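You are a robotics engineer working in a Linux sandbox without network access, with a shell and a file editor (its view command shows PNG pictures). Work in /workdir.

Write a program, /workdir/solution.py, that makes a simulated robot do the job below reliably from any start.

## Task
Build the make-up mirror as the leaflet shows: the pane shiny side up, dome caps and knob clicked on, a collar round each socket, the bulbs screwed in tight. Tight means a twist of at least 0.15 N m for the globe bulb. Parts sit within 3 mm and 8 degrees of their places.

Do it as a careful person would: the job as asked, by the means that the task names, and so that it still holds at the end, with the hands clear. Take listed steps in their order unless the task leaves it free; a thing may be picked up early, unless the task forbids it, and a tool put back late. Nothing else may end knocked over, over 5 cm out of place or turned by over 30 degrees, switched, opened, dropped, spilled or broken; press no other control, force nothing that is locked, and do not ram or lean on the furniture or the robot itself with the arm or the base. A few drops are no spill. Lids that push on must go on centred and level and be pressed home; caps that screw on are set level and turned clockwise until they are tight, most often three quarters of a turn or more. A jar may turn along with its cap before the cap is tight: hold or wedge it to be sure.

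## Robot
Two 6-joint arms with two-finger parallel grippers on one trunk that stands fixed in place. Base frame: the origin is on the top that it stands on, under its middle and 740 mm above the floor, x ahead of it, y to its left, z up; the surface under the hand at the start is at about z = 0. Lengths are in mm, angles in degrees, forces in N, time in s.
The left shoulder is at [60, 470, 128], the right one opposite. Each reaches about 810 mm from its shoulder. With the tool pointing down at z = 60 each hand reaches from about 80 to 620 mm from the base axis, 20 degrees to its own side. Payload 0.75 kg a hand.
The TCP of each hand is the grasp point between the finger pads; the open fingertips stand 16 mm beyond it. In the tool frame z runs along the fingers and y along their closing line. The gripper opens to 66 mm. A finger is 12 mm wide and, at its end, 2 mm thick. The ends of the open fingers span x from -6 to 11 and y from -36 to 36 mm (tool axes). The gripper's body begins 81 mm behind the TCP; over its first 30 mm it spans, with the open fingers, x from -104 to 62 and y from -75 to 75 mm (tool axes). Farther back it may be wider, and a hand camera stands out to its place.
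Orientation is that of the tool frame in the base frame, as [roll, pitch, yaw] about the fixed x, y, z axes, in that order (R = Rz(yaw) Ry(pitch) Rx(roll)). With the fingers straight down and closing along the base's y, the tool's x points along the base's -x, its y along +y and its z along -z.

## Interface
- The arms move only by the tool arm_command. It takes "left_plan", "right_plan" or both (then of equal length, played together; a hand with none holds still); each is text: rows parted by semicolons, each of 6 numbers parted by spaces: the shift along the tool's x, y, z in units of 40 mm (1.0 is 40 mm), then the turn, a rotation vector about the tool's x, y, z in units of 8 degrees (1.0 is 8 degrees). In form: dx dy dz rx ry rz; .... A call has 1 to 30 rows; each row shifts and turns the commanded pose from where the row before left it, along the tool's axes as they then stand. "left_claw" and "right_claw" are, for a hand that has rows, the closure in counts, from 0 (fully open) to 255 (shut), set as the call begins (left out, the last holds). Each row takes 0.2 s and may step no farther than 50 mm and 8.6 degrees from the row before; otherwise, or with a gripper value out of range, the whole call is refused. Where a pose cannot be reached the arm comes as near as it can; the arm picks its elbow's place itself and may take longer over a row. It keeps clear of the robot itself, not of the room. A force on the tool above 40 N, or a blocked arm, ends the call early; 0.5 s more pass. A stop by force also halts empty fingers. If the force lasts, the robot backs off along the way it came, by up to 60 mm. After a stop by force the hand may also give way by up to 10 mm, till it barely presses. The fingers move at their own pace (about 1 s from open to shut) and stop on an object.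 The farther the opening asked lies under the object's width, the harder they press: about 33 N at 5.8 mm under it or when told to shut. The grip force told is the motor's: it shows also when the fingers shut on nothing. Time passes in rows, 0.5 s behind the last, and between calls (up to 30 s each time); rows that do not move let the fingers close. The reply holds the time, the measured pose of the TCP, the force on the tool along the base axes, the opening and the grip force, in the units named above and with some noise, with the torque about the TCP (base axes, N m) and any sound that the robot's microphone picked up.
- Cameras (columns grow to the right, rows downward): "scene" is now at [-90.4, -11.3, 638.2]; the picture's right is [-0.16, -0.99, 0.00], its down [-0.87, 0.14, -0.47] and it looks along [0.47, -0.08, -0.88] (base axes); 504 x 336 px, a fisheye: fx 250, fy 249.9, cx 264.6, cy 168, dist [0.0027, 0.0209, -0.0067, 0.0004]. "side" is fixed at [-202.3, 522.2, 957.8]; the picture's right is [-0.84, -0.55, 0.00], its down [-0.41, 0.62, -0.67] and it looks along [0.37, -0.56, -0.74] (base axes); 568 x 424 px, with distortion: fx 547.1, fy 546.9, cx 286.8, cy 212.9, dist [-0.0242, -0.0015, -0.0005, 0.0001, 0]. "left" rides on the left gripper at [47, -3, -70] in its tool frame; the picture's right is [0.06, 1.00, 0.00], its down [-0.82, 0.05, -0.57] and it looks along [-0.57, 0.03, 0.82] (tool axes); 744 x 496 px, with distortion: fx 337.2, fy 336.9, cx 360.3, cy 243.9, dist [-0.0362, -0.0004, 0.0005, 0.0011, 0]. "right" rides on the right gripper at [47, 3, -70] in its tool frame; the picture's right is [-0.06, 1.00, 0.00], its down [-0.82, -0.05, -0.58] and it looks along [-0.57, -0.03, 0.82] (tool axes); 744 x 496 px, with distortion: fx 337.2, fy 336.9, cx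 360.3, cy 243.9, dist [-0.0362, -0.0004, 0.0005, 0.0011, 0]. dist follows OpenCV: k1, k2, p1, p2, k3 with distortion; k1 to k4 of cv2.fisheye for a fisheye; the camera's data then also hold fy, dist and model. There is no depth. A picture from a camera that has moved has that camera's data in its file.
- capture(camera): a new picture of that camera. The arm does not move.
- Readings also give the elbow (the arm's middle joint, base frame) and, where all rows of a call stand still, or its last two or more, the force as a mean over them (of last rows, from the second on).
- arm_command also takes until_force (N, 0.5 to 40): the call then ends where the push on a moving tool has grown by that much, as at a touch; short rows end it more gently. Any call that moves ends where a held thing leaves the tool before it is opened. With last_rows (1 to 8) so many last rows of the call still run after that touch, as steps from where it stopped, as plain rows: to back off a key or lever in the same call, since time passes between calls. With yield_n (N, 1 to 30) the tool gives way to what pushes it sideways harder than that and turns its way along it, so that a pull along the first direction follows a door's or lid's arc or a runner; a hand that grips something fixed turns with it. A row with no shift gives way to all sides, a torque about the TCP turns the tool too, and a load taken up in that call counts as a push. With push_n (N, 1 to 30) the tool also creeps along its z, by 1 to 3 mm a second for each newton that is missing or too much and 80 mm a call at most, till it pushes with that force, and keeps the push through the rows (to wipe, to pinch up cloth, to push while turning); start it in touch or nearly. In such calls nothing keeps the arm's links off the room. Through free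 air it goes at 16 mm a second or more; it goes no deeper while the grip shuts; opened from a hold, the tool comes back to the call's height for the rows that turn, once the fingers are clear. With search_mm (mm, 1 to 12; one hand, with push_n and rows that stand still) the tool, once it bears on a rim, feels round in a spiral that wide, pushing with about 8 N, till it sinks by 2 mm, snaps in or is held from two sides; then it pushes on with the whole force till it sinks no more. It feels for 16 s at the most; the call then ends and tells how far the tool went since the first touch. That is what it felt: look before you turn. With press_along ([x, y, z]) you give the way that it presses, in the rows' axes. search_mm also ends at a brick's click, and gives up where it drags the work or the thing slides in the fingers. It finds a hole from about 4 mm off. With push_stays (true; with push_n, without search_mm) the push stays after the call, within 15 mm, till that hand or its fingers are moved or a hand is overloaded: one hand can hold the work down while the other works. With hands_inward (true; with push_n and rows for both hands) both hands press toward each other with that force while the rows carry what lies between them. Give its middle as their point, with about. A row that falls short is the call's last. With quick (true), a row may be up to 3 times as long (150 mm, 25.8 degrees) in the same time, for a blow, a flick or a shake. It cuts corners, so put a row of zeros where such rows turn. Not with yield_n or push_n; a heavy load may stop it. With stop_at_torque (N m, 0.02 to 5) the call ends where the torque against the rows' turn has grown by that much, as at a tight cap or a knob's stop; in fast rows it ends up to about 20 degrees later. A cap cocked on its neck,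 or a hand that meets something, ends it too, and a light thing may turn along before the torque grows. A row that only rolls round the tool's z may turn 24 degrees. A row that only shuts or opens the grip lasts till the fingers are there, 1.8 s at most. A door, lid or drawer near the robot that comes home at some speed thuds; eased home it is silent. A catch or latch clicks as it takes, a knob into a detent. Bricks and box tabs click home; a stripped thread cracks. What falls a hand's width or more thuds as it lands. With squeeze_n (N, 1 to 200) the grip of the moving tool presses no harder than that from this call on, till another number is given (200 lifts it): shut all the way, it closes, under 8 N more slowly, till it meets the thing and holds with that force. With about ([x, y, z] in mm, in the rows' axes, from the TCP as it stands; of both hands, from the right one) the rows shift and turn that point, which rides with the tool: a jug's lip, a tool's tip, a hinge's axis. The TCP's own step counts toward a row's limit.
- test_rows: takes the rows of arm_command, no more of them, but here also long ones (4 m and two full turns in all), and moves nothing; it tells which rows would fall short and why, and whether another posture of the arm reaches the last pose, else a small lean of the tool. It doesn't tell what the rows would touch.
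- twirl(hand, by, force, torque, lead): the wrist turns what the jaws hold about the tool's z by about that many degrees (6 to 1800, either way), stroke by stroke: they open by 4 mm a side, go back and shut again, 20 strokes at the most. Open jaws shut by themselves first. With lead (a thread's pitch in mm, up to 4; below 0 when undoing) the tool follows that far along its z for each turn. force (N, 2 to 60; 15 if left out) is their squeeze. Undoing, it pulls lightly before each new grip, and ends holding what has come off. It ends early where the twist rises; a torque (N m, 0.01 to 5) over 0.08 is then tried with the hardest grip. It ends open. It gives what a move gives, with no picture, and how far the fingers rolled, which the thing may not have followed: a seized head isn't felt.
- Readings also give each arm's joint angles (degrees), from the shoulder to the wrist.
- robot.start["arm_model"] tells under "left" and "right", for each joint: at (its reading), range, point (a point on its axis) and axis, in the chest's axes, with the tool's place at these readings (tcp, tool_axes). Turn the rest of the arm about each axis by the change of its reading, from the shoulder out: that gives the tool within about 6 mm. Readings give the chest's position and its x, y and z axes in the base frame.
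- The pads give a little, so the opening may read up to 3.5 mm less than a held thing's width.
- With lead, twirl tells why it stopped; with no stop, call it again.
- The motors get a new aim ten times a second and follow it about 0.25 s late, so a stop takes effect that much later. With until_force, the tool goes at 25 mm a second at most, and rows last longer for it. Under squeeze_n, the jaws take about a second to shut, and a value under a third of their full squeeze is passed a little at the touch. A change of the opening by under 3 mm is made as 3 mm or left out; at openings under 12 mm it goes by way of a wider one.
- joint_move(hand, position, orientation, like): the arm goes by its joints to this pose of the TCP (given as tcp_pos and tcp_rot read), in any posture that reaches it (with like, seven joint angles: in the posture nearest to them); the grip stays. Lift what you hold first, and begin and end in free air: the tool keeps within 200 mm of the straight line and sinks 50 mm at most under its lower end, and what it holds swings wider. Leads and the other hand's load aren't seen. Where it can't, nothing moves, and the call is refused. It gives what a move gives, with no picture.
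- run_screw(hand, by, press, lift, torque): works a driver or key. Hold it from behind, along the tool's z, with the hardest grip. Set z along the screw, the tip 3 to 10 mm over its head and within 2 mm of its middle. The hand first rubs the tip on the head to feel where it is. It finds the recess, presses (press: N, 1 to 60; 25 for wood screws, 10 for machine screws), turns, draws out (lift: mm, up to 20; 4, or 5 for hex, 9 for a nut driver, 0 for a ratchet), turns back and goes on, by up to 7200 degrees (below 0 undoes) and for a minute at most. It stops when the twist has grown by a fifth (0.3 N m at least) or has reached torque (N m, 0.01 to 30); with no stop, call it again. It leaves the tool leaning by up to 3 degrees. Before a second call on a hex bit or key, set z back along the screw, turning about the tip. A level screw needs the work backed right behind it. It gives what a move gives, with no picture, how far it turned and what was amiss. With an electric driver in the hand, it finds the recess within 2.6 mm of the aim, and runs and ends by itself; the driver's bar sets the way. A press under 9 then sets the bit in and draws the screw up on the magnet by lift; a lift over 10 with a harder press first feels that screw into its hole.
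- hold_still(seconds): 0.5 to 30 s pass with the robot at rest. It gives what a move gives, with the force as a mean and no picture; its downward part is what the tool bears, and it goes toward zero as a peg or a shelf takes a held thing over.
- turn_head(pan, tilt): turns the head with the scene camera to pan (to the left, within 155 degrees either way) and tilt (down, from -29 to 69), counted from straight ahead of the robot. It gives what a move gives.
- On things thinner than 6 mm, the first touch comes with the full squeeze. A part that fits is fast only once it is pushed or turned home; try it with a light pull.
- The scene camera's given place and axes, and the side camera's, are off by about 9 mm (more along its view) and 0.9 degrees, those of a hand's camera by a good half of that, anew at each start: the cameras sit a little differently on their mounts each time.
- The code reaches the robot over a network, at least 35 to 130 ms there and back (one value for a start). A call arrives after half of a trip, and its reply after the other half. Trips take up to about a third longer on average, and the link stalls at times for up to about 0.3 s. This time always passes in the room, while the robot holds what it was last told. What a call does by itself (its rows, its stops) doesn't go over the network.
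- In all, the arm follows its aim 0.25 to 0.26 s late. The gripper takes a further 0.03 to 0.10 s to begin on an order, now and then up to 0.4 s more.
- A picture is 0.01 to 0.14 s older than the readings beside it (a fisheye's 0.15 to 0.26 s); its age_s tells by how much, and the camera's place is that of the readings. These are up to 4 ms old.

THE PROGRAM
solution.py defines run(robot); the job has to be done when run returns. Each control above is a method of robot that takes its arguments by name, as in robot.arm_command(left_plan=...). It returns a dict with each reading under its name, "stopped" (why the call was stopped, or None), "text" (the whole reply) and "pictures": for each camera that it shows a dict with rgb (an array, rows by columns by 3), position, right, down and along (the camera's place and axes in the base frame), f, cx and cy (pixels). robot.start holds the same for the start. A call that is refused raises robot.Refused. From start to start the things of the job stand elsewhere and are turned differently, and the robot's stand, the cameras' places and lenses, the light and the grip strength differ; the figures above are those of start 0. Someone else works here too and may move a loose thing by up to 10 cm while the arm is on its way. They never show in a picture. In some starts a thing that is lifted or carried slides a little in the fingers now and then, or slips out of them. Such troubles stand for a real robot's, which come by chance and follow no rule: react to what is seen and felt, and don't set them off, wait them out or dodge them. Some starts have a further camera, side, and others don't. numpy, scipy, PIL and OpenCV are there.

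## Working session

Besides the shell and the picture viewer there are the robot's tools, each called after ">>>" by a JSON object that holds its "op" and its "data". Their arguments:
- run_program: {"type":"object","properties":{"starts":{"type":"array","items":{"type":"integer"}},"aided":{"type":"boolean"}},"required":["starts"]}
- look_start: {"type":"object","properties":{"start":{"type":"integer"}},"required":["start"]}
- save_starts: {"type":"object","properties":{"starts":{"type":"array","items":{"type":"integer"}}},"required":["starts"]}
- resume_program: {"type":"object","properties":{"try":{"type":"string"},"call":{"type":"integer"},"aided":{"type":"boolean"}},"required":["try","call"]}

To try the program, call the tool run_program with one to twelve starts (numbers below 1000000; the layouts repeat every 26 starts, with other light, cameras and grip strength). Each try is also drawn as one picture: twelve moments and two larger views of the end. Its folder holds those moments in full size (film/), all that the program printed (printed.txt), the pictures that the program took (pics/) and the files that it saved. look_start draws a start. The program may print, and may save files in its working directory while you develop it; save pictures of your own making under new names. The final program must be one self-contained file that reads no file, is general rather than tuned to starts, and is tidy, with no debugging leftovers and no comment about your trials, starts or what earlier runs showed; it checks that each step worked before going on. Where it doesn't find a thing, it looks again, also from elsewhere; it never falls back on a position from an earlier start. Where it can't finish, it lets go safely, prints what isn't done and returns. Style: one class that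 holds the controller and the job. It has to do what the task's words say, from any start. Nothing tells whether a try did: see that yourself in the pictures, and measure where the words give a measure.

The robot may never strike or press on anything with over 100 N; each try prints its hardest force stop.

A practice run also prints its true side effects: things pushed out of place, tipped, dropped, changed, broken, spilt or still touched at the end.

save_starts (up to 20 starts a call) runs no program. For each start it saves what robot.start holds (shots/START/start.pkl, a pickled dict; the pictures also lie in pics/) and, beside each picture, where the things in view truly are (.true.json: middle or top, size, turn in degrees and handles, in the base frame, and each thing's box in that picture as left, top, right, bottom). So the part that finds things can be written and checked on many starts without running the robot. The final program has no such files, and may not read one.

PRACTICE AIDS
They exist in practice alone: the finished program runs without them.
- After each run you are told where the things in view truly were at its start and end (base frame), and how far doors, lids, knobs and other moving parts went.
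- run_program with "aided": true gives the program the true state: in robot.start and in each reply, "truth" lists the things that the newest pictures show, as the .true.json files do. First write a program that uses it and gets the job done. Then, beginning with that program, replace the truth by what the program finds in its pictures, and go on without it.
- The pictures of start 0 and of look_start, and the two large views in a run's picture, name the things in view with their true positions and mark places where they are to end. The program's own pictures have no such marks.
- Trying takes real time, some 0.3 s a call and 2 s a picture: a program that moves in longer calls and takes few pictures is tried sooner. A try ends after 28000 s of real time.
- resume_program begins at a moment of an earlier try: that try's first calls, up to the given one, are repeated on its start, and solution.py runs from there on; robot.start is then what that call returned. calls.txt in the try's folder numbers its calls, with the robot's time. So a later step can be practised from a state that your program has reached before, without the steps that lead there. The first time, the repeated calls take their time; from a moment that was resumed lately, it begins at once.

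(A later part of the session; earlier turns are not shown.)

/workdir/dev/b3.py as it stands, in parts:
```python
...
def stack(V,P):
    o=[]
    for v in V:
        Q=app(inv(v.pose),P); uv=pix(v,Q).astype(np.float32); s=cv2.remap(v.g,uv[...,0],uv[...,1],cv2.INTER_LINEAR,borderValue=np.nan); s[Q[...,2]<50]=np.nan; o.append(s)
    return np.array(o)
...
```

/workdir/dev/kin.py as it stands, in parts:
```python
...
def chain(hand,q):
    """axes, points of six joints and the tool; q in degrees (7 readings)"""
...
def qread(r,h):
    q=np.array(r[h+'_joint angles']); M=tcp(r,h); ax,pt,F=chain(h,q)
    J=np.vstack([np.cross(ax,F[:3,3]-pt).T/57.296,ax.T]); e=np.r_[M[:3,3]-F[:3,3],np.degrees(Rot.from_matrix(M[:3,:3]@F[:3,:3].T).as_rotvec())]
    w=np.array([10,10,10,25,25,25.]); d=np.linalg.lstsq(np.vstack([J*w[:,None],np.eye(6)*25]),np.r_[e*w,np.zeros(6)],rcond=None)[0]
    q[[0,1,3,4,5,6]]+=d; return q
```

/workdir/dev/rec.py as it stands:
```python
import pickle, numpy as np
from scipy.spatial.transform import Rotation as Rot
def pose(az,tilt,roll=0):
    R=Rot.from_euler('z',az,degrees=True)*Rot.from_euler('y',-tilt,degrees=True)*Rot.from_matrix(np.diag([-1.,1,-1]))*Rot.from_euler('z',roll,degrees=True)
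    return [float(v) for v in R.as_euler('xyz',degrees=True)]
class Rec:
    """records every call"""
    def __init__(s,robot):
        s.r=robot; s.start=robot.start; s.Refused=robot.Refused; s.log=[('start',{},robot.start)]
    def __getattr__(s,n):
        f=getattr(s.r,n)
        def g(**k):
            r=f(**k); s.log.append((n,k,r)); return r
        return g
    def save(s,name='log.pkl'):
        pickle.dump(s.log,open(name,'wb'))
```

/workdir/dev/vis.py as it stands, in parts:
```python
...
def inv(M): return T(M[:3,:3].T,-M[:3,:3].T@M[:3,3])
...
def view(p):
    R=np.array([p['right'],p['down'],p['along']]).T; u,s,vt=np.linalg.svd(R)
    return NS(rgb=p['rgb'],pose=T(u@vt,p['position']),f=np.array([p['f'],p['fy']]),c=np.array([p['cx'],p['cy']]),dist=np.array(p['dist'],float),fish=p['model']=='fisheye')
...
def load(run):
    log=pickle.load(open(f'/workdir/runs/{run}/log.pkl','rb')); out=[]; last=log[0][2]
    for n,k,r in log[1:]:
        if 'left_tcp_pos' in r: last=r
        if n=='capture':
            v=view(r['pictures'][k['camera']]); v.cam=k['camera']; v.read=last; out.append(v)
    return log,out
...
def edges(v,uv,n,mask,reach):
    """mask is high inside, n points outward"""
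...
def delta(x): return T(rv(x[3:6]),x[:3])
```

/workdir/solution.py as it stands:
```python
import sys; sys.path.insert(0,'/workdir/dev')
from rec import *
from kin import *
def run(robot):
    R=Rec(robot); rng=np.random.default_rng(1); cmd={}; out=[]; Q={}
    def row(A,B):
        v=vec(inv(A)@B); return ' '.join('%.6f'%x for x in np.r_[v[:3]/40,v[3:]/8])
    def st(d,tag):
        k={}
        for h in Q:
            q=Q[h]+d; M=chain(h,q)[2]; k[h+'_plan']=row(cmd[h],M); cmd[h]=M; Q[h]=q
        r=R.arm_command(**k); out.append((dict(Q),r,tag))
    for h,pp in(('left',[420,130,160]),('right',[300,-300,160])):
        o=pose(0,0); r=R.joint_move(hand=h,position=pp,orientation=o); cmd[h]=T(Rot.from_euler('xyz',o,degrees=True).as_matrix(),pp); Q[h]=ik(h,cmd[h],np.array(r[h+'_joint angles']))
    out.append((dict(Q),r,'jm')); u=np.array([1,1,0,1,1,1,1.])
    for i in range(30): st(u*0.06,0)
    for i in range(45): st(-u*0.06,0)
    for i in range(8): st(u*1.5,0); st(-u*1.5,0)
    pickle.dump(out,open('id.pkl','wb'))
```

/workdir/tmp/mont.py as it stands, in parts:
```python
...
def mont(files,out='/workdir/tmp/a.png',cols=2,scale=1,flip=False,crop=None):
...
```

View /workdir/tmp/a.png

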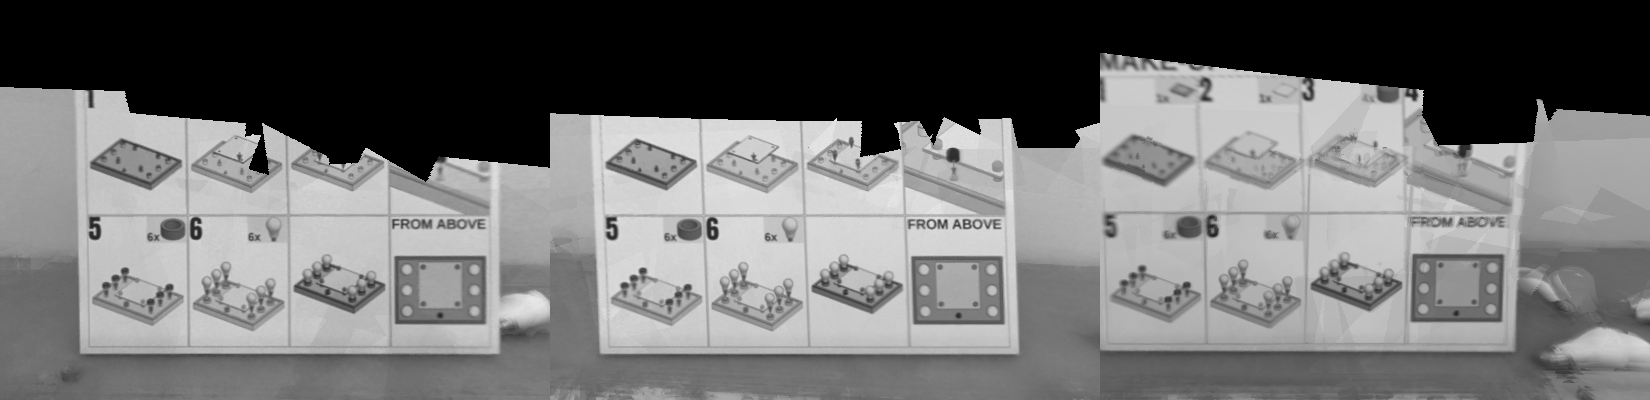

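```bash
cd /workdir
mkdir -p src; cat > src/a_geometry.py <<'E'
"""Builds the make-up mirror: pane, dome caps, knob, socket collars and bulbs, in the leaflet's order.

The arms' readings are some degrees off, so each arm first calibrates itself on pictures of the mirror frame.
Things are then located by fitting their outlines to the hand cameras' pictures, before each grasp and again
in the hand. Poses are 4 x 4 matrices in the base frame; lengths are in mm and angles in degrees.
"""
import itertools
from types import SimpleNamespace as Record

import cv2
import numpy as np
from numpy.linalg import inv, norm

# ---- The things of the job. Round parts have their origin on their axis, with z up when they are fitted. ----

BOARD_TOP, BORDER_TOP, STANDOFF_TOP, SOCKET_TOP, PIN_TOP, SHAFT_TOP, RACK_TOP, REST_TOP = 32, 35, 48, 50, 62, 47, 24, 30
FRAME_HALF, BOARD_HALF, BORDER_WIDTH = np.array([175, 130]), np.array([163, 118]), 10.6
PANE_HALF, PANE_THICKNESS, RACK_HALF = np.array([85, 90]), 5, np.array([64, 103])
LEAFLET_HALF_WIDTH, LEAFLET_LEAN, LEAFLET_TOP = 210, np.tan(np.radians(30)), 290
HOLES = np.array([(x, y) for x in (-66, 66) for y in (-71, 71)])
PANE_SEAT = np.array([0, 18])
STUDS, SHAFT = HOLES + PANE_SEAT, np.array([0, -98])
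SOCKETS = np.array([(x, y) for x in (-130, 130) for y in (80, 0, -80)])
BULB_LENGTH = 57.5  # from the middle of the globe to the end of the base

# outline: convex pieces as (radius, height) rings; entry: height of the origin where the part meets its seat.
CAP = Record(name="dome cap", colour="gold", radius=9, height=16, seats=STUDS, entry=PIN_TOP, seated=53,
             outline=[[(9, 0), (9, 10.8), (7.4, 13), (4, 16)]])
KNOB = Record(name="knob", colour="dark", radius=12, height=18, seats=[SHAFT], entry=SHAFT_TOP, seated=35,
              outline=[[(12, 0), (12, 17), (11, 18)]])
COLLAR = Record(name="collar", colour="gold", radius=18, height=16, seats=SOCKETS, entry=SOCKET_TOP,
                seated=BOARD_TOP, outline=[[(18, 0), (18, 16)]])
BULB = Record(name="bulb", colour="white", radius=22.5, height=22.5, seats=SOCKETS, entry=SOCKET_TOP + BULB_LENGTH,
              seated=94, outline=[[(18.1, -13.8), (13.7, -27.9)], [(13.7, -27.9), (12.8, -38.4), (11.1, -42.1)],
                                  [(6.5, -42.1), (6.5, -BULB_LENGTH)]])
KINDS = (CAP, KNOB, COLLAR, BULB)

# ---- The robot. Joints: waist, shoulder, elbow, forearm roll, wrist pitch, wrist roll. ----

UPPER_ARM, FOREARM, HAND = np.array([59.55, 0, 300]), 300, 199.8
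JOINT_RANGE = np.array([(-165, -98, 4, -168, 14, -171), (165, 66, 170, 168, 123, 171)])
STRAIGHTEST_ELBOW = 27
OPEN_WIDTH = 66
FINGER_CORNERS = np.array([(8.8, -33.1, 15.7), (-0.95, -32.7, 14.7), (8.8, 33.1, 15.7), (-0.95, 32.7, 14.7)])
# Cuts through a finger, from its tip: z, least and most x, inner and outer face beyond half the opening.
FINGER_CUTS = [(15.7, -1, 9, 0, 2), (-22, -12, 14.5, 2.5, 13), (-45, -21, 19, 4, 24), (-62, -28, 22, 5, 30)]
# Balls (x, y, z, radius) that cover a finger, with y beyond half the opening, and the rest of the gripper.
FINGER_BALLS = np.array([(1, 1, 13.5, 2.2), (7, 1, 13.5, 2.2), (0, 2, 6, 4), (7, 2, 6, 4), (3, 4, -4, 7.5),
                         (2, 6, -16, 11), (0, 10, -33, 16), (-2, 14, -56, 22)])
BODY_BALLS = np.array([(x, y, -95, 21) for x in (-17, 10) for y in (-60, -30, 0, 30, 60)]
                      + [(46, 0, -86, 24), (-50, 0, -110, 30), (-80, 0, -108, 34), (-85, 0, -140, 36),
                         (-30, 0, -145, 36), (0, 0, -140, 38), (0, 0, -200, 40)])


# ---- Geometry ----

def spin(axis, angle):
    """Rotation matrices about a coordinate axis."""
    angle = np.radians(angle)
    i, j = (axis + 1) % 3, (axis + 2) % 3
    R = np.zeros(np.shape(angle) + (3, 3))
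    R[..., axis, axis] = 1
    R[..., i, i] = R[..., j, j] = np.cos(angle)
    R[..., j, i], R[..., i, j] = np.sin(angle), -np.sin(angle)
    return R


def pose(R=np.eye(3), at=(0, 0, 0)):
    R, at = np.asarray(R, float), np.asarray(at, float)
    M = np.zeros(np.broadcast_shapes(R.shape[:-2], at.shape[:-1]) + (4, 4))
    M[..., :3, :3], M[..., :3, 3], M[..., 3, 3] = R, at, 1
    return M


def shift(x, y, z):
    return pose(at=(x, y, z))


def lifted(M, height):
    return shift(0, 0, height) @ M


def carry(M, points):
    """Points (or one point) of a body, given the body's pose or poses."""
    points = np.asarray(points, float)
    if points.ndim == 1:
        return M[..., :3, :3] @ points + M[..., :3, 3]
    return points @ np.swapaxes(M[..., :3, :3], -1, -2) + M[..., None, :3, 3]


def twist(v):
    """The pose of a shift and a rotation vector."""
    return pose(cv2.Rodrigues(np.radians(np.asarray(v[3:], float)))[0], v[:3])


def untwist(M):
    w = np.stack([M[..., 2, 1] - M[..., 1, 2], M[..., 0, 2] - M[..., 2, 0], M[..., 1, 0] - M[..., 0, 1]], -1) / 2
    sine = norm(w, axis=-1) + 1e-12
    angle = np.degrees(np.arctan2(sine, (M[..., 0, 0] + M[..., 1, 1] + M[..., 2, 2] - 1) / 2))
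    return np.concatenate([M[..., :3, 3], w * (angle / sine)[..., None]], -1)


def unit(v):
    return v / (norm(v, axis=-1, keepdims=True) + 1e-12)


def bearing(v):
    return np.degrees(np.arctan2(v[..., 1], v[..., 0]))


def lean_of(M):
    """The angle between a pose's z axis and the vertical."""
    return np.degrees(np.arccos(np.clip(M[..., 2, 2], -1, 1)))


def flat(M, height=0):
    return pose(spin(2, bearing(M[:3, 0])), (M[0, 3], M[1, 3], height))


def tool_turn(heading, tilt):
    """The tool with a level closing line: the camera faces the heading and the fingers lean that way by tilt."""
    return spin(2, heading) @ spin(1, 180 - np.asarray(tilt))


def tool_poses(point, offset, headings, tilts):
    """Tool poses that bring the tool's point `offset` to `point`, and the tilt of each."""
    heading, tilt = (a.ravel() for a in np.meshgrid(headings, tilts))
    R = tool_turn(heading, tilt)
    return pose(R, point - R @ np.asarray(offset, float)), tilt


def ring(radius, centre, count=32):
    angle = np.arange(count) * 2 * np.pi / count
    return np.asarray(centre, float) + radius * np.stack([np.cos(angle), np.sin(angle), 0 * angle], 1)


def solve(misfit, x, steps, scale=np.inf):
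    """Gauss-Newton with a unit prior on x; misfits well over `scale` count little."""
    for _ in range(steps):
        r = misfit(x)
        J = np.stack([(misfit(x + 1e-3 * e) - r) / 1e-3 for e in np.eye(len(x))], 1)
        weighted = J.T / (1 + (r / scale) ** 2)
        x = x - np.linalg.solve(weighted @ J + np.eye(len(x)), weighted @ r + x)
    return x


def block(M, half, top, rounding=0, bottom=-100, lean=0):
    """An obstacle: an upright rounded box about a pose, which may lean along the pose's x."""
    return M[0, 3], M[1, 3], np.radians(bearing(M[:3, 0])), half[0], half[1], rounding, bottom, top, lean


def post(at, radius, top, lean=0):
    return block(shift(at[0], at[1], 0), (0, 0), top, radius, lean=lean)


def distance_to(blocks, points):
    """The signed distance from each point to the nearest obstacle."""
    x, y, yaw, half_x, half_y, rounding, bottom, top, lean = np.array(blocks, np.float32).T
    points = points.astype(np.float32)
    dx, dy, z = points[..., 0, None] - x, points[..., 1, None] - y, points[..., 2, None]
    a = abs(dx * np.cos(yaw) + dy * np.sin(yaw) - lean * z) - half_x
    b = abs(dy * np.cos(yaw) - dx * np.sin(yaw)) - half_y
    side = np.sqrt(np.maximum(a, 0) ** 2 + np.maximum(b, 0) ** 2) + np.minimum(np.maximum(a, b), 0) - rounding
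    side, over = side / np.sqrt(1 + lean ** 2), np.maximum(z - top, bottom - z)
    return (np.sqrt(np.maximum(side, 0) ** 2 + np.maximum(over, 0) ** 2) + np.minimum(np.maximum(side, over), 0)).min(-1)


def block_points(obstacle):
    """Points on an obstacle's surface whose hull is the obstacle."""
    x, y, yaw, half_x, half_y, rounding, bottom, top, lean = obstacle
    edge = ring(1, (0, 0, 0), 12) @ spin(2, 15)
    edge = rounding * edge + np.sign(edge) * (half_x, half_y, 0)
    edge = np.vstack([edge, (edge + np.roll(edge, 1, 0)) / 2])
    points = np.vstack([edge + (lean * z, 0, z) for z in np.linspace(max(bottom, 0), top, 3)])
    return carry(pose(spin(2, np.degrees(yaw)), (x, y, 0)), points)


def part_blocks(kind, M):
    """A loose or fitted part as obstacles."""
    if kind is BULB:
        balls = [(0, 22.5), (-32, 14), (-52, 8)]
    elif M[2, 2] > 0.9:
        return [post(M[:3, 3], kind.radius, M[2, 3] + kind.height)]
    else:
        balls = [(kind.height / 2, kind.radius + 2)]
    return [post(at, radius, at[2] + radius) for z, radius in balls for at in [carry(M, (0, 0, z))]]


# ---- Arm model, in axes at the shoulder ----

def forward(q):
    """The tool's pose, the elbow and the wrist for joint angles."""
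    q = np.moveaxis(np.asarray(q, float), -1, 0)
    upper = spin(2, q[0]) @ spin(1, q[1])
    fore = upper @ spin(1, q[2] - 90)
    hand = fore @ spin(0, q[3]) @ spin(1, q[4]) @ spin(0, q[5])
    elbow = upper @ UPPER_ARM
    wrist = elbow + FOREARM * fore[..., 0]
    return pose(hand @ spin(1, 90), wrist + HAND * hand[..., 0]), elbow, wrist


def backward(M):
    """Joint angles for tool poses, with the elbow up and the wrist bent forward; NaN where out of reach."""
    wrist = M[..., :3, 3] - HAND * M[..., :3, 2]
    upper, span = norm(UPPER_ARM), norm(wrist, axis=-1)
    crook = np.degrees(np.arctan2(UPPER_ARM[0], UPPER_ARM[2]))
    with np.errstate(invalid="ignore"):
        shoulder = np.degrees(np.arccos(wrist[..., 2] / span)
                              - np.arccos((upper ** 2 + span ** 2 - FOREARM ** 2) / (2 * upper * span))) - crook
        elbow = np.degrees(np.arccos((span ** 2 - upper ** 2 - FOREARM ** 2) / (2 * upper * FOREARM))) + crook
    waist = bearing(wrist)
    W = spin(1, 90 - shoulder - elbow) @ spin(2, -waist) @ M[..., :3, :3] @ spin(1, -90)
    return np.stack([waist, shoulder, elbow, np.degrees(np.arctan2(W[..., 1, 0], -W[..., 2, 0])),
                     np.degrees(np.arccos(np.clip(W[..., 0, 0], -1, 1))),
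                     np.degrees(np.arctan2(W[..., 0, 1], W[..., 0, 2]))], -1)


def joint_lag(q, sense):
    """How far the command has to lead the soft joints, by their load and the sense in which each last moved."""
    tool, elbow, wrist = forward(q)
    hand = carry(tool, (-15, 0, -110))
    outward = spin(2, q[0])[:, 0] / 1000
    on_shoulder = (hand / 2 + (wrist + elbow) / 4) @ outward
    on_elbow = (0.7 * hand + 0.15 * wrist - 0.85 * elbow) @ outward
    forearm = unit(wrist - elbow)
    axes = np.array([forearm, unit(np.cross(forearm, tool[:3, 2]))])
    on_wrist = np.cross(hand - wrist, axes)[:, 2] / 1000
    sag = np.r_[0, 2.7 * on_shoulder, 1.85 * on_elbow, 2.3 * on_wrist, 0]
    return sense * (0.08, 0.15 + 1.35 * on_shoulder, 0.35, 0.12, 0.13, 0.15) - sag


def rows_between(poses):
    """The steps from pose to pose in the units of arm_command, each cut up to fit a row."""
    rows = []
    for start, end in zip(poses, poses[1:]):
        step = untwist(inv(start) @ end)
        count = int(max(norm(step[:3]) / 49, norm(step[3:]) / 8.4)) + 1
        stops = np.array([twist(step * i / count) for i in range(count + 1)])
        rows += list(untwist(inv(stops[:-1]) @ stops[1:]) / (40, 40, 40, 8, 8, 8))
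    return rows


def gripper_balls(width):
    finger = FINGER_BALLS + (0, width / 2, 0, 0)
    return np.vstack([finger, finger * (1, -1, 1, 1), BODY_BALLS])


E
cat > src/b_vision.py <<'E'
# ---- Pictures ----

def ramp(value, start, end):
    return np.clip((value - start) / (end - start), 0, 1)


def colours(picture):
    """The smoothed picture, its brightness, and how red and how yellow it is."""
    image = cv2.GaussianBlur(picture["rgb"].astype(np.float32), (0, 0), 0.7) + 6
    r, g, b = cv2.split(image)
    return image, (r + g + b) / 3, np.log(r / g), np.log(g / b)


def colour_cast(picture):
    """How far a camera's colours are off, judged by the green table."""
    _, light, red, yellow = colours(picture)
    lit = light > 80
    table = lit & (red < np.percentile(red[lit], 8) + 0.04)
    return float(np.median(red[table])) + 0.145, float(np.median(yellow[table])) - 0.16


def camera_pose(picture):
    u, _, v = np.linalg.svd(np.array([picture["right"], picture["down"], picture["along"]]).T)
    return pose(u @ v, picture["position"])


def make_view(picture, cast, camera):
    """A picture with its lens, its pose and a soft mask for each colour of the job."""
    image, light, red, yellow = colours(picture)
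    red, yellow = red - cast[0], yellow - cast[1]
    pale = ramp(yellow, 0.36, 0.24) * ramp(light, 50, 70)
    green, pink = ramp(red, -0.04, -0.12), ramp(red, 0.14, 0.24) * pale
    known = ((green + pink) * pale)[::4, ::4] > 0.8
    light = light / (np.median((light / (1 + 0.45 * pink))[::4, ::4][known]) if known.sum() > 200 else 140)
    plain = (1 - green) * ramp(red, 0.24, 0.14) * ramp(yellow, 0.6, 0.4)
    masks = dict(green=green, pink=pink, plain=plain, gold=ramp(yellow, 0.4, 0.8) * ramp(red, -0.1, 0.05),
                 wood=ramp(yellow, 0.2, 0.3) * ramp(yellow, 0.8, 0.6) * ramp(red, 0.08, 0.18),
                 white=plain * ramp(light, 0.65, 1.05), bright=np.minimum(light, 2),
                 dark=np.maximum(ramp(light, 0.55, 0.3), ramp(light, 0.85, 0.55) * plain))
    return Record(image=image, masks=masks, pose=camera, hidden=np.zeros(light.shape, np.uint8),
                  focal=np.array([picture["f"], picture["fy"]]), centre=np.array([picture["cx"], picture["cy"]]),
                  lens=np.array(picture["dist"], float), fisheye=picture["model"] == "fisheye")


def pixels(view, points):
    """Where points in the camera's axes are seen."""
    k = view.lens
    if view.fisheye:
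        radius = norm(points[..., :2], axis=-1) + 1e-9
        angle = np.arctan2(radius, points[..., 2])
        bent = angle * np.polyval([k[3], k[2], k[1], k[0], 1], angle ** 2)
        return points[..., :2] * (bent / radius)[..., None] * view.focal + view.centre
    xy = points[..., :2] / np.maximum(points[..., 2:], 1)
    x, y = xy[..., 0], xy[..., 1]
    r2 = np.minimum(x * x + y * y, 4)
    gain = 1 + r2 * (k[0] + r2 * (k[1] + r2 * k[4])) + np.clip(2 * k[2] * y + 2 * k[3] * x, -0.1, 0.1)
    return (xy * gain[..., None] + r2[..., None] * (k[3], k[2])) * view.focal + view.centre


def project(view, points, M=np.eye(4)):
    return pixels(view, carry(inv(view.pose) @ M, points))


def sight(view, pixel):
    """The direction in which a hand camera sees a pixel."""
    K = np.array([[view.focal[0], 0, view.centre[0]], [0, view.focal[1], view.centre[1]], [0, 0, 1]])
    xy = cv2.undistortPoints(np.array([[pixel]], float), K, view.lens).ravel()
    return view.pose[:3, :3] @ unit(np.r_[xy, 1])


def sample(image, at, outside=None):
    at = np.clip(at, -9999, 9999).astype(np.float32)
    border = dict(borderMode=cv2.BORDER_REPLICATE) if outside is None else dict(borderValue=outside)
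    return cv2.remap(image, at[..., 0], at[..., 1], cv2.INTER_LINEAR, **border)


def paint(view, mask, points, margin=0):
    """Fill the outline of a convex body into a mask."""
    seen = carry(inv(view.pose), points)
    seen = seen[seen[:, 2] > 5]
    if len(seen) > 2:
        hull = cv2.convexHull(np.clip(pixels(view, seen), -9999, 9999).round().astype(np.int32))
        cv2.fillConvexPoly(mask, hull, 1)
        if margin:
            cv2.polylines(mask, [hull], True, 1, 2 * margin)


def in_view(view, at):
    return sample(view.hidden, at[None], 1)[0] == 0


def search_from_above(view, image, height, half, yaws, rim=16):
    """The pose of the level rectangle that stands out best in a signed image, and its score (2 at best)."""
    grid = np.stack(np.meshgrid(np.arange(-100, 800, 4.), np.arange(-800, 800, 4.), [height], indexing="ij"), -1)[:, :, 0]
    seen = carry(inv(view.pose), grid)
    above = sample(image * (view.hidden == 0), pixels(view, seen), 0) * (seen[..., 2] > 20)
    reach = np.arange(-(int(norm(half) + rim) // 4 + 2), int(norm(half) + rim) // 4 + 3) * 4.
    offsets = np.stack(np.meshgrid(reach, reach, indexing="ij"), -1)
    best = (-np.inf, None)
    for yaw in yaws:
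        beyond = (abs(offsets @ spin(2, yaw)[:2, :2]) - half).max(-1)
        inside, band, around = beyond < 0, (beyond < 0) & (beyond > -rim), (beyond > 0) & (beyond < rim)
        template = (inside / inside.sum() + band / band.sum()) / 2 - around / around.sum()
        score = cv2.filter2D(above, -1, template.astype(np.float32), borderType=cv2.BORDER_CONSTANT)
        spot = np.unravel_index(score.argmax(), score.shape)
        if score[spot] > best[0]:
            best = (score[spot], pose(spin(2, yaw), grid[spot] * (1, 1, 0)))
    return best[1], best[0]


# ---- Outlines. A trace is (points of a body, points a little along the edge, points off the body, colour). ----

def line_trace(start, end, outward, colour, count=30):
    start, end = np.asarray(start, float), np.asarray(end, float)
    points = start + (np.arange(count)[:, None] + 0.5) / count * (end - start)
    return points, points + 0.1 * unit(end - start), points + 0.1 * np.asarray(outward), colour


def ring_trace(radius, centre, outward, colour, count=24):
    points = ring(radius, centre, count)
    spoke = 0.1 * unit(points - centre)
    return points, points + np.cross((0, 0, 1), spoke), points + outward * spoke, colour


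def hull_traces(view, M, pieces, shades):
    """The silhouette of a body that is made of convex pieces."""
    seen = [project(view, piece, M) for piece in pieces]
    hulls = [cv2.convexHull(at.astype(np.float32), returnPoints=False)[:, 0] for at in seen]
    traces = []
    for i, (piece, colour) in enumerate(zip(pieces, shades)):
        loop = np.r_[hulls[i], hulls[i][0]]
        length = np.r_[0, np.cumsum(norm(np.diff(seen[i][loop], axis=0), axis=1))] + 1e-9
        stops = np.linspace(0, length[-1], int(np.clip(length[-1] / 2.5, 16, 64)), endpoint=False)
        points, ahead, behind = (np.stack([np.interp((stops + d) % length[-1], length, c) for c in piece[loop].T], 1)
                                 for d in (0, 0.7, -0.7))
        at, free = project(view, points, M), np.ones(len(points), bool)
        for j in set(range(len(pieces))) - {i}:
            corners = seen[j][hulls[j]]
            normal = unit(np.roll(corners, -1, 0) - corners) @ [[0, -1], [1, 0]]
            free &= (at @ normal.T - (corners * normal).sum(1)).max(1) > 0.3
        away = points + 0.1 * unit(points - piece.mean(0))
        traces.append((points[free], (points + ahead - behind)[free], away[free], colour))
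    return traces


def part_pieces(view, M, kind):
    pieces = [np.vstack([ring(radius, (0, 0, z)) for radius, z in piece]) for piece in kind.outline]
    if kind is BULB:
        eye = carry(inv(M), view.pose[:3, 3])
        share = min(kind.radius / norm(eye), 0.9)
        facing = spin(2, bearing(eye)) @ spin(1, np.degrees(np.arccos(unit(eye)[2])))
        pieces.insert(0, kind.radius * ring(np.sqrt(1 - share ** 2), (0, 0, share), 48) @ facing.T)
    return pieces


def part_traces(view, M, kind):
    pieces = part_pieces(view, M, kind)
    traces = hull_traces(view, M, pieces, ["white"] * 3 + [None] if kind is BULB else [kind.colour])
    if kind is COLLAR and len(traces[0][0]) > 40:
        upper = kind.height * (carry(inv(M), view.pose[:3, 3])[2] > 0)
        traces.append(ring_trace(12.5, np.array([0, 0, upper]), -1, None))
    return traces


def globe_traces(view, M):
    return hull_traces(view, M, part_pieces(view, M, BULB)[:1], ["white"])


def frame_traces(view, M, bare=True):
    """The frame's gold border and sockets, and the standoffs while no pane hides them."""
    eye, traces = carry(inv(M), view.pose[:3, 3]), []
    for axis, side, (outward, extra) in itertools.product((0, 1), (-1, 1), ((-1, 0), (1, BORDER_WIDTH))):
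        across, along = side * np.eye(3)[axis], np.eye(3)[1 - axis] * BOARD_HALF[1 - axis]
        middle = across * (BOARD_HALF[axis] + extra) + (0, 0, BORDER_TOP)
        if (eye - middle) @ across * outward < 0:
            traces.append(line_trace(middle - along, middle + along, across * outward, "gold", 40))
    for socket in SOCKETS:
        top = np.r_[socket, SOCKET_TOP]
        rim = ring_trace(11, top, 1, "white")
        far = ((rim[0] - top) * (eye - rim[0])).sum(1) < 0
        traces += [ring_trace(7.3, top, -1, "bright"), (rim[0][far], rim[1][far], rim[2][far], "white")]
    for stud in STUDS if bare else []:
        standoff = np.vstack([ring(8, np.r_[stud, z]) for z in (BOARD_TOP, STANDOFF_TOP)])
        traces += hull_traces(view, M, [standoff], ["gold"])
    return traces


def pane_traces(view, M):
    """The outline of the pane's shiny face and of its holes."""
    traces = [ring_trace(4.5, np.r_[hole, PANE_THICKNESS], -1, "plain", 16) for hole in HOLES]
    for axis, side in itertools.product((0, 1), (-1, 1)):
        across, along = side * np.eye(3)[axis], np.eye(3)[1 - axis] * PANE_HALF[1 - axis]
        middle = across * PANE_HALF[axis] + (0, 0, PANE_THICKNESS)
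        traces.append(line_trace(middle - along, middle + along, across, "plain"))
    return traces


def find_edges(view, at, normal, colour, reach):
    """Along each normal, the nearest clear edge at which the colour ends; also whether there is one."""
    steps = np.arange(-reach - 2, reach + 2.01, 0.5)
    line = at[:, None] + normal[:, None] * steps[:, None]
    seen = sample(view.image, line)
    change = norm(seen[:, 5:-3] - seen[:, 3:-5], axis=2)
    steps, score = steps[4:-4], change * (sample(view.hidden, line[:, 4:-4], 1) == 0)
    if colour:
        mask = sample(view.masks[colour], line)
        drop = mask[:, :-8] - mask[:, 8:]
        score = score * np.minimum(drop, 1) * (drop > 0.2)
    score = score * np.exp(-0.6 * (steps / reach) ** 2)
    row, best = np.arange(len(at)), np.clip(score.argmax(1), 2, len(steps) - 3)
    best = best + np.argmax([change[row, best + d] for d in (-1, 0, 1)], 0) - 1
    before, peak, after = (change[row, best + d] for d in (-1, 0, 1))
    offset = steps[best] + np.clip((before - after) / np.minimum(before - 2 * peak + after, -1e-6), -2, 2) / 4
    return at + normal * offset[:, None], (score.max(1) > 1.5) & (peak >= before) & (peak >= after)


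def fit(view, traces_of, start, spread, reaches, pivot=None):
    """Move a body from `start` until its outline lies on the picture's edges.

    spread: how far it may be off along and about the axes of `pivot` (the base's, at the body, if not given).
    Gives the pose, how many outline points agree, and their share of those in view and of all.
    """
    pivot = pose(at=start[:3, 3]) if pivot is None else pivot
    spread, back, x = np.asarray(spread, float), inv(pivot) @ start, np.zeros(6)
    result = Record(pose=start, count=0, share=0, whole=0)
    for reach in reaches:
        M, matches, total, visible = pivot @ twist(x * spread) @ back, [], 0, 0
        for points, ahead, away, colour in traces_of(view, M):
            if not len(points):
                continue
            at = project(view, points, M)
            free = in_view(view, at) & (carry(inv(view.pose) @ M, points)[:, 2] > 30)
            total, visible = total + len(at), visible + free.sum()
            if free.any():
                normal = unit(project(view, ahead, M) - at) @ [[0, -1], [1, 0]]
                normal *= np.sign((normal * (project(view, away, M) - at)).sum(1))[:, None]
                found, clear = find_edges(view, at[free], normal[free], colour, reach)
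                matches.append((points[free][clear], found[clear], normal[free][clear]))
        if sum(len(match[0]) for match in matches) < 6:
            return Record(pose=start, count=0, share=0, whole=0)
        points, found, normal = (np.concatenate(column) for column in zip(*matches))

        def misfit(y):
            return ((project(view, points, pivot @ twist(y * spread) @ back) - found) * normal).sum(1)

        x = solve(misfit, x, 3, reach / 4)
        count = (abs(misfit(x)) < 0.9).sum()
        result = Record(pose=pivot @ twist(x * spread) @ back, count=count, share=count / visible, whole=count / total)
    return result


def overlap(view, M, kind, image):
    """The sum of a signed image over a part's silhouette."""
    hulls = [cv2.convexHull(np.clip(project(view, piece, M), -999, 1999).round().astype(np.int32))
             for piece in part_pieces(view, M, kind)]
    corners = np.vstack(hulls)[:, 0]
    low = np.clip(corners.min(0), 0, np.array(image.shape[::-1]) - 1)
    patch = image[low[1]:max(corners[:, 1].max(), low[1]) + 1, low[0]:max(corners[:, 0].max(), low[0]) + 1]
    mask = np.zeros(patch.shape, np.uint8)
    for hull in hulls:
        cv2.fillConvexPoly(mask, (hull - low).astype(np.int32), 1)
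    return float((patch * mask).sum())


def finger_corners(brightest):
    """The pixels of FINGER_CORNERS, from the brightest that each pixel was in several pictures."""
    large = cv2.resize(brightest, None, fx=3, fy=3, interpolation=cv2.INTER_LINEAR)
    gap = np.median(large[450:900, 960:1260])
    outlines = cv2.findContours((large < (gap + 46) / 2).astype(np.uint8), cv2.RETR_EXTERNAL, cv2.CHAIN_APPROX_NONE)[0]
    fingers = sorted(sorted(outlines, key=cv2.contourArea)[-2:], key=lambda outline: outline[:, 0, 0].mean())
    corners = []
    for outline, inward in zip(fingers, (1, -1)):
        edge = (outline[:, 0] - 1) / 3
        first, second = edge[(edge @ (inward, -1)).argmax()], edge[(edge @ (inward, 0.08)).argmax()]
        a, b, tip = norm(edge - first, axis=1), norm(edge - second, axis=1), norm(first - second)
        lines = []
        for near in (a > 7) & (a < 40) & (b > tip), (a > 3) & (b > 3) & (a + b < tip + 2), (b > 4) & (b < 40) & (a > tip):
            if near.sum() < 5:
                return None
            dx, dy, x, y = cv2.fitLine(edge[near].astype(np.float32), cv2.DIST_HUBER, 0, 0.01, 0.01).ravel()
            lines.append((dy, -dx, dx * y - dy * x))
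        corners += [point[:2] / point[2] for point in (np.cross(lines[0], lines[1]), np.cross(lines[1], lines[2]))]
    return np.array(corners) if len(corners) == 4 else None


def finger_pieces(width):
    """Convex pieces that cover both fingers, in the tool's axes."""
    cuts = [[(x, y + width / 2, z) for x in (low, high) for y in (inner, outer)]
            for z, low, high, inner, outer in FINGER_CUTS]
    return [np.array(a + b) * (1, side, 1) for a, b in zip(cuts, cuts[1:]) for side in (-1, 1)]


E
cat > dev/c1.py <<'E'
import sys,pickle; sys.path.insert(0,'/workdir/tmp'); from mont import mont
exec(open('/workdir/src/a_geometry.py').read()+open('/workdir/src/b_vision.py').read())
import kin
q=np.array([20,10,0,70,30,60,40.]); M=kin.chain('left',q)[2]; qq=np.array([-20,10,70,-30,60,-40.]); print(abs(shift(60,470,128)@forward(qq)[0]-M).max(),backward(forward(qq)[0]),joint_lag(qq,0*qq))
log=pickle.load(open('/workdir/runs/004_start6/log.pkl','rb')); P=[];last=None
for n,k,r in log[1:]:
    if 'left_tcp_pos' in r: last=r
    if n=='capture': P.append((k['camera'],r['pictures'][k['camera']],last))
for i in range(0,48,5): print(P[i][0],np.round(colour_cast(P[i][1]),3),end=' ')
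import a10
out=[]
for i in(48,50,52,53,55,58,59):
    h,p,r=P[i]; j=0 if h=='left' else 1; s=a10.S[j]; x=a10.X[14+17*j:31+17*j]; mount=s.M0@kin.delta(x[11:17]*a10.sc)
    v=make_view(p,(0,0),mount); m=v.hidden
    for pc in finger_pieces(r[h+'_gripper_width']): paint(v,m,pc)
    im=(255*(p['rgb'][...,::-1]/255)**.6).astype(np.uint8).copy(); cv2.drawContours(im,cv2.findContours(m,cv2.RETR_LIST,cv2.CHAIN_APPROX_NONE)[0],-1,(0,0,255),2)
    def tool(j):
        hh=('left','right')[j]; x=a10.X[14+17*j:31+17*j]; q=kin.qread(r,hh); q[[1,3,4,5,6]]+=x[6:11]; B=shift(60,470*(1-2*j),128); return B@kin.delta(x[:6]*a10.sc)@inv(B)@kin.chain(hh,q)[2]
    v.pose=tool(j)@mount; B=gripper_balls(r[('right','left')[j]+'_gripper_width']); Q=carry(inv(v.pose)@tool(1-j),B[:,:3]); 
    im2=cv2.resize(im,None,fx=3,fy=3,interpolation=cv2.INTER_CUBIC); U=pixels(v,Q)*3+1
    for u,b,d in zip(U,B,Q[:,2]): cv2.circle(im2,tuple(u.astype(int)),int(b[3]*337*3/d),(0,255,0),1)
    c=np.clip(U.mean(0).astype(int),(372,248),(744*3-372,496*3-248))
    if i in(48,52,58): out.append(im)
    if i!=52: out.append(im2[c[1]-248:c[1]+248,c[0]-372:c[0]+372])
    print(r[h+'_gripper_width'])
mont(out,cols=3,scale=.7)
E
cd dev; python c1.py | grep -v '^ \|^sd'
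```

```text
5.684341886080802e-14 [-20.  10.  70. -30.  60. -40.] [-0.         -0.98594447 -0.54964674 -0.06265562 -0.13636162 -0.        ]
left [-0.001 -0.03 ] left [ 0.003 -0.035] left [ 0.001 -0.034] left [ 0.002 -0.03 ] left [ 0.002 -0.03 ] right [ 0.003 -0.029] right [-0.005 -0.016] right [ 0.003 -0.03 ] right [-0.    -0.022] right [ 0.004 -0.031] [ 8.79 33.14 15.73 -0.95 32.7  14.72 -0.18 -0.46 -0.14 -1.59  0.   -0.   -0.02  0.01]
left 66.0 [13.02  1.3   0.25  0.11  0.7   1.   -0.43  0.03  2.53  4.05  2.46 -2.81  1.9   7.83 -0.07  0.07 -0.25] 
right 66.0 [-10.75  -1.55  -0.67  -0.07   0.73   0.09  -0.09  -0.91  -0.03  -1.72  -0.95  -0.85  -1.71  -7.64   0.49  -0.06  -0.02] 
left 65.9 [ 4.9   0.38  0.31  0.36  0.89  0.84 -1.14  0.48  1.95  1.1   1.09 -5.75  0.23  1.37 -0.44  0.25 -0.01] 
right 65.9 [ 4.93 -3.07  0.29  0.22  0.7  -0.96 -0.47  0.05  3.23  1.5  -1.36  3.19  1.33  1.54 -0.31  0.01  0.25] 
left 66.0 [ 1.34  1.11  0.39  0.4   0.35  0.19 -0.25 -0.11  0.98  0.49  1.36 -1.85  1.65 -5.85  0.22  0.16 -0.26] 
right 66.0 [ 3.37  2.48  0.86 -0.14  0.52  0.63 -0.31  0.23 -2.9   1.68  1.04 -4.02 -0.72  6.21 -0.13 -0.05  0.35] 
66.0
33.0
0.0
66.0
66.0
0.0
66.0
```

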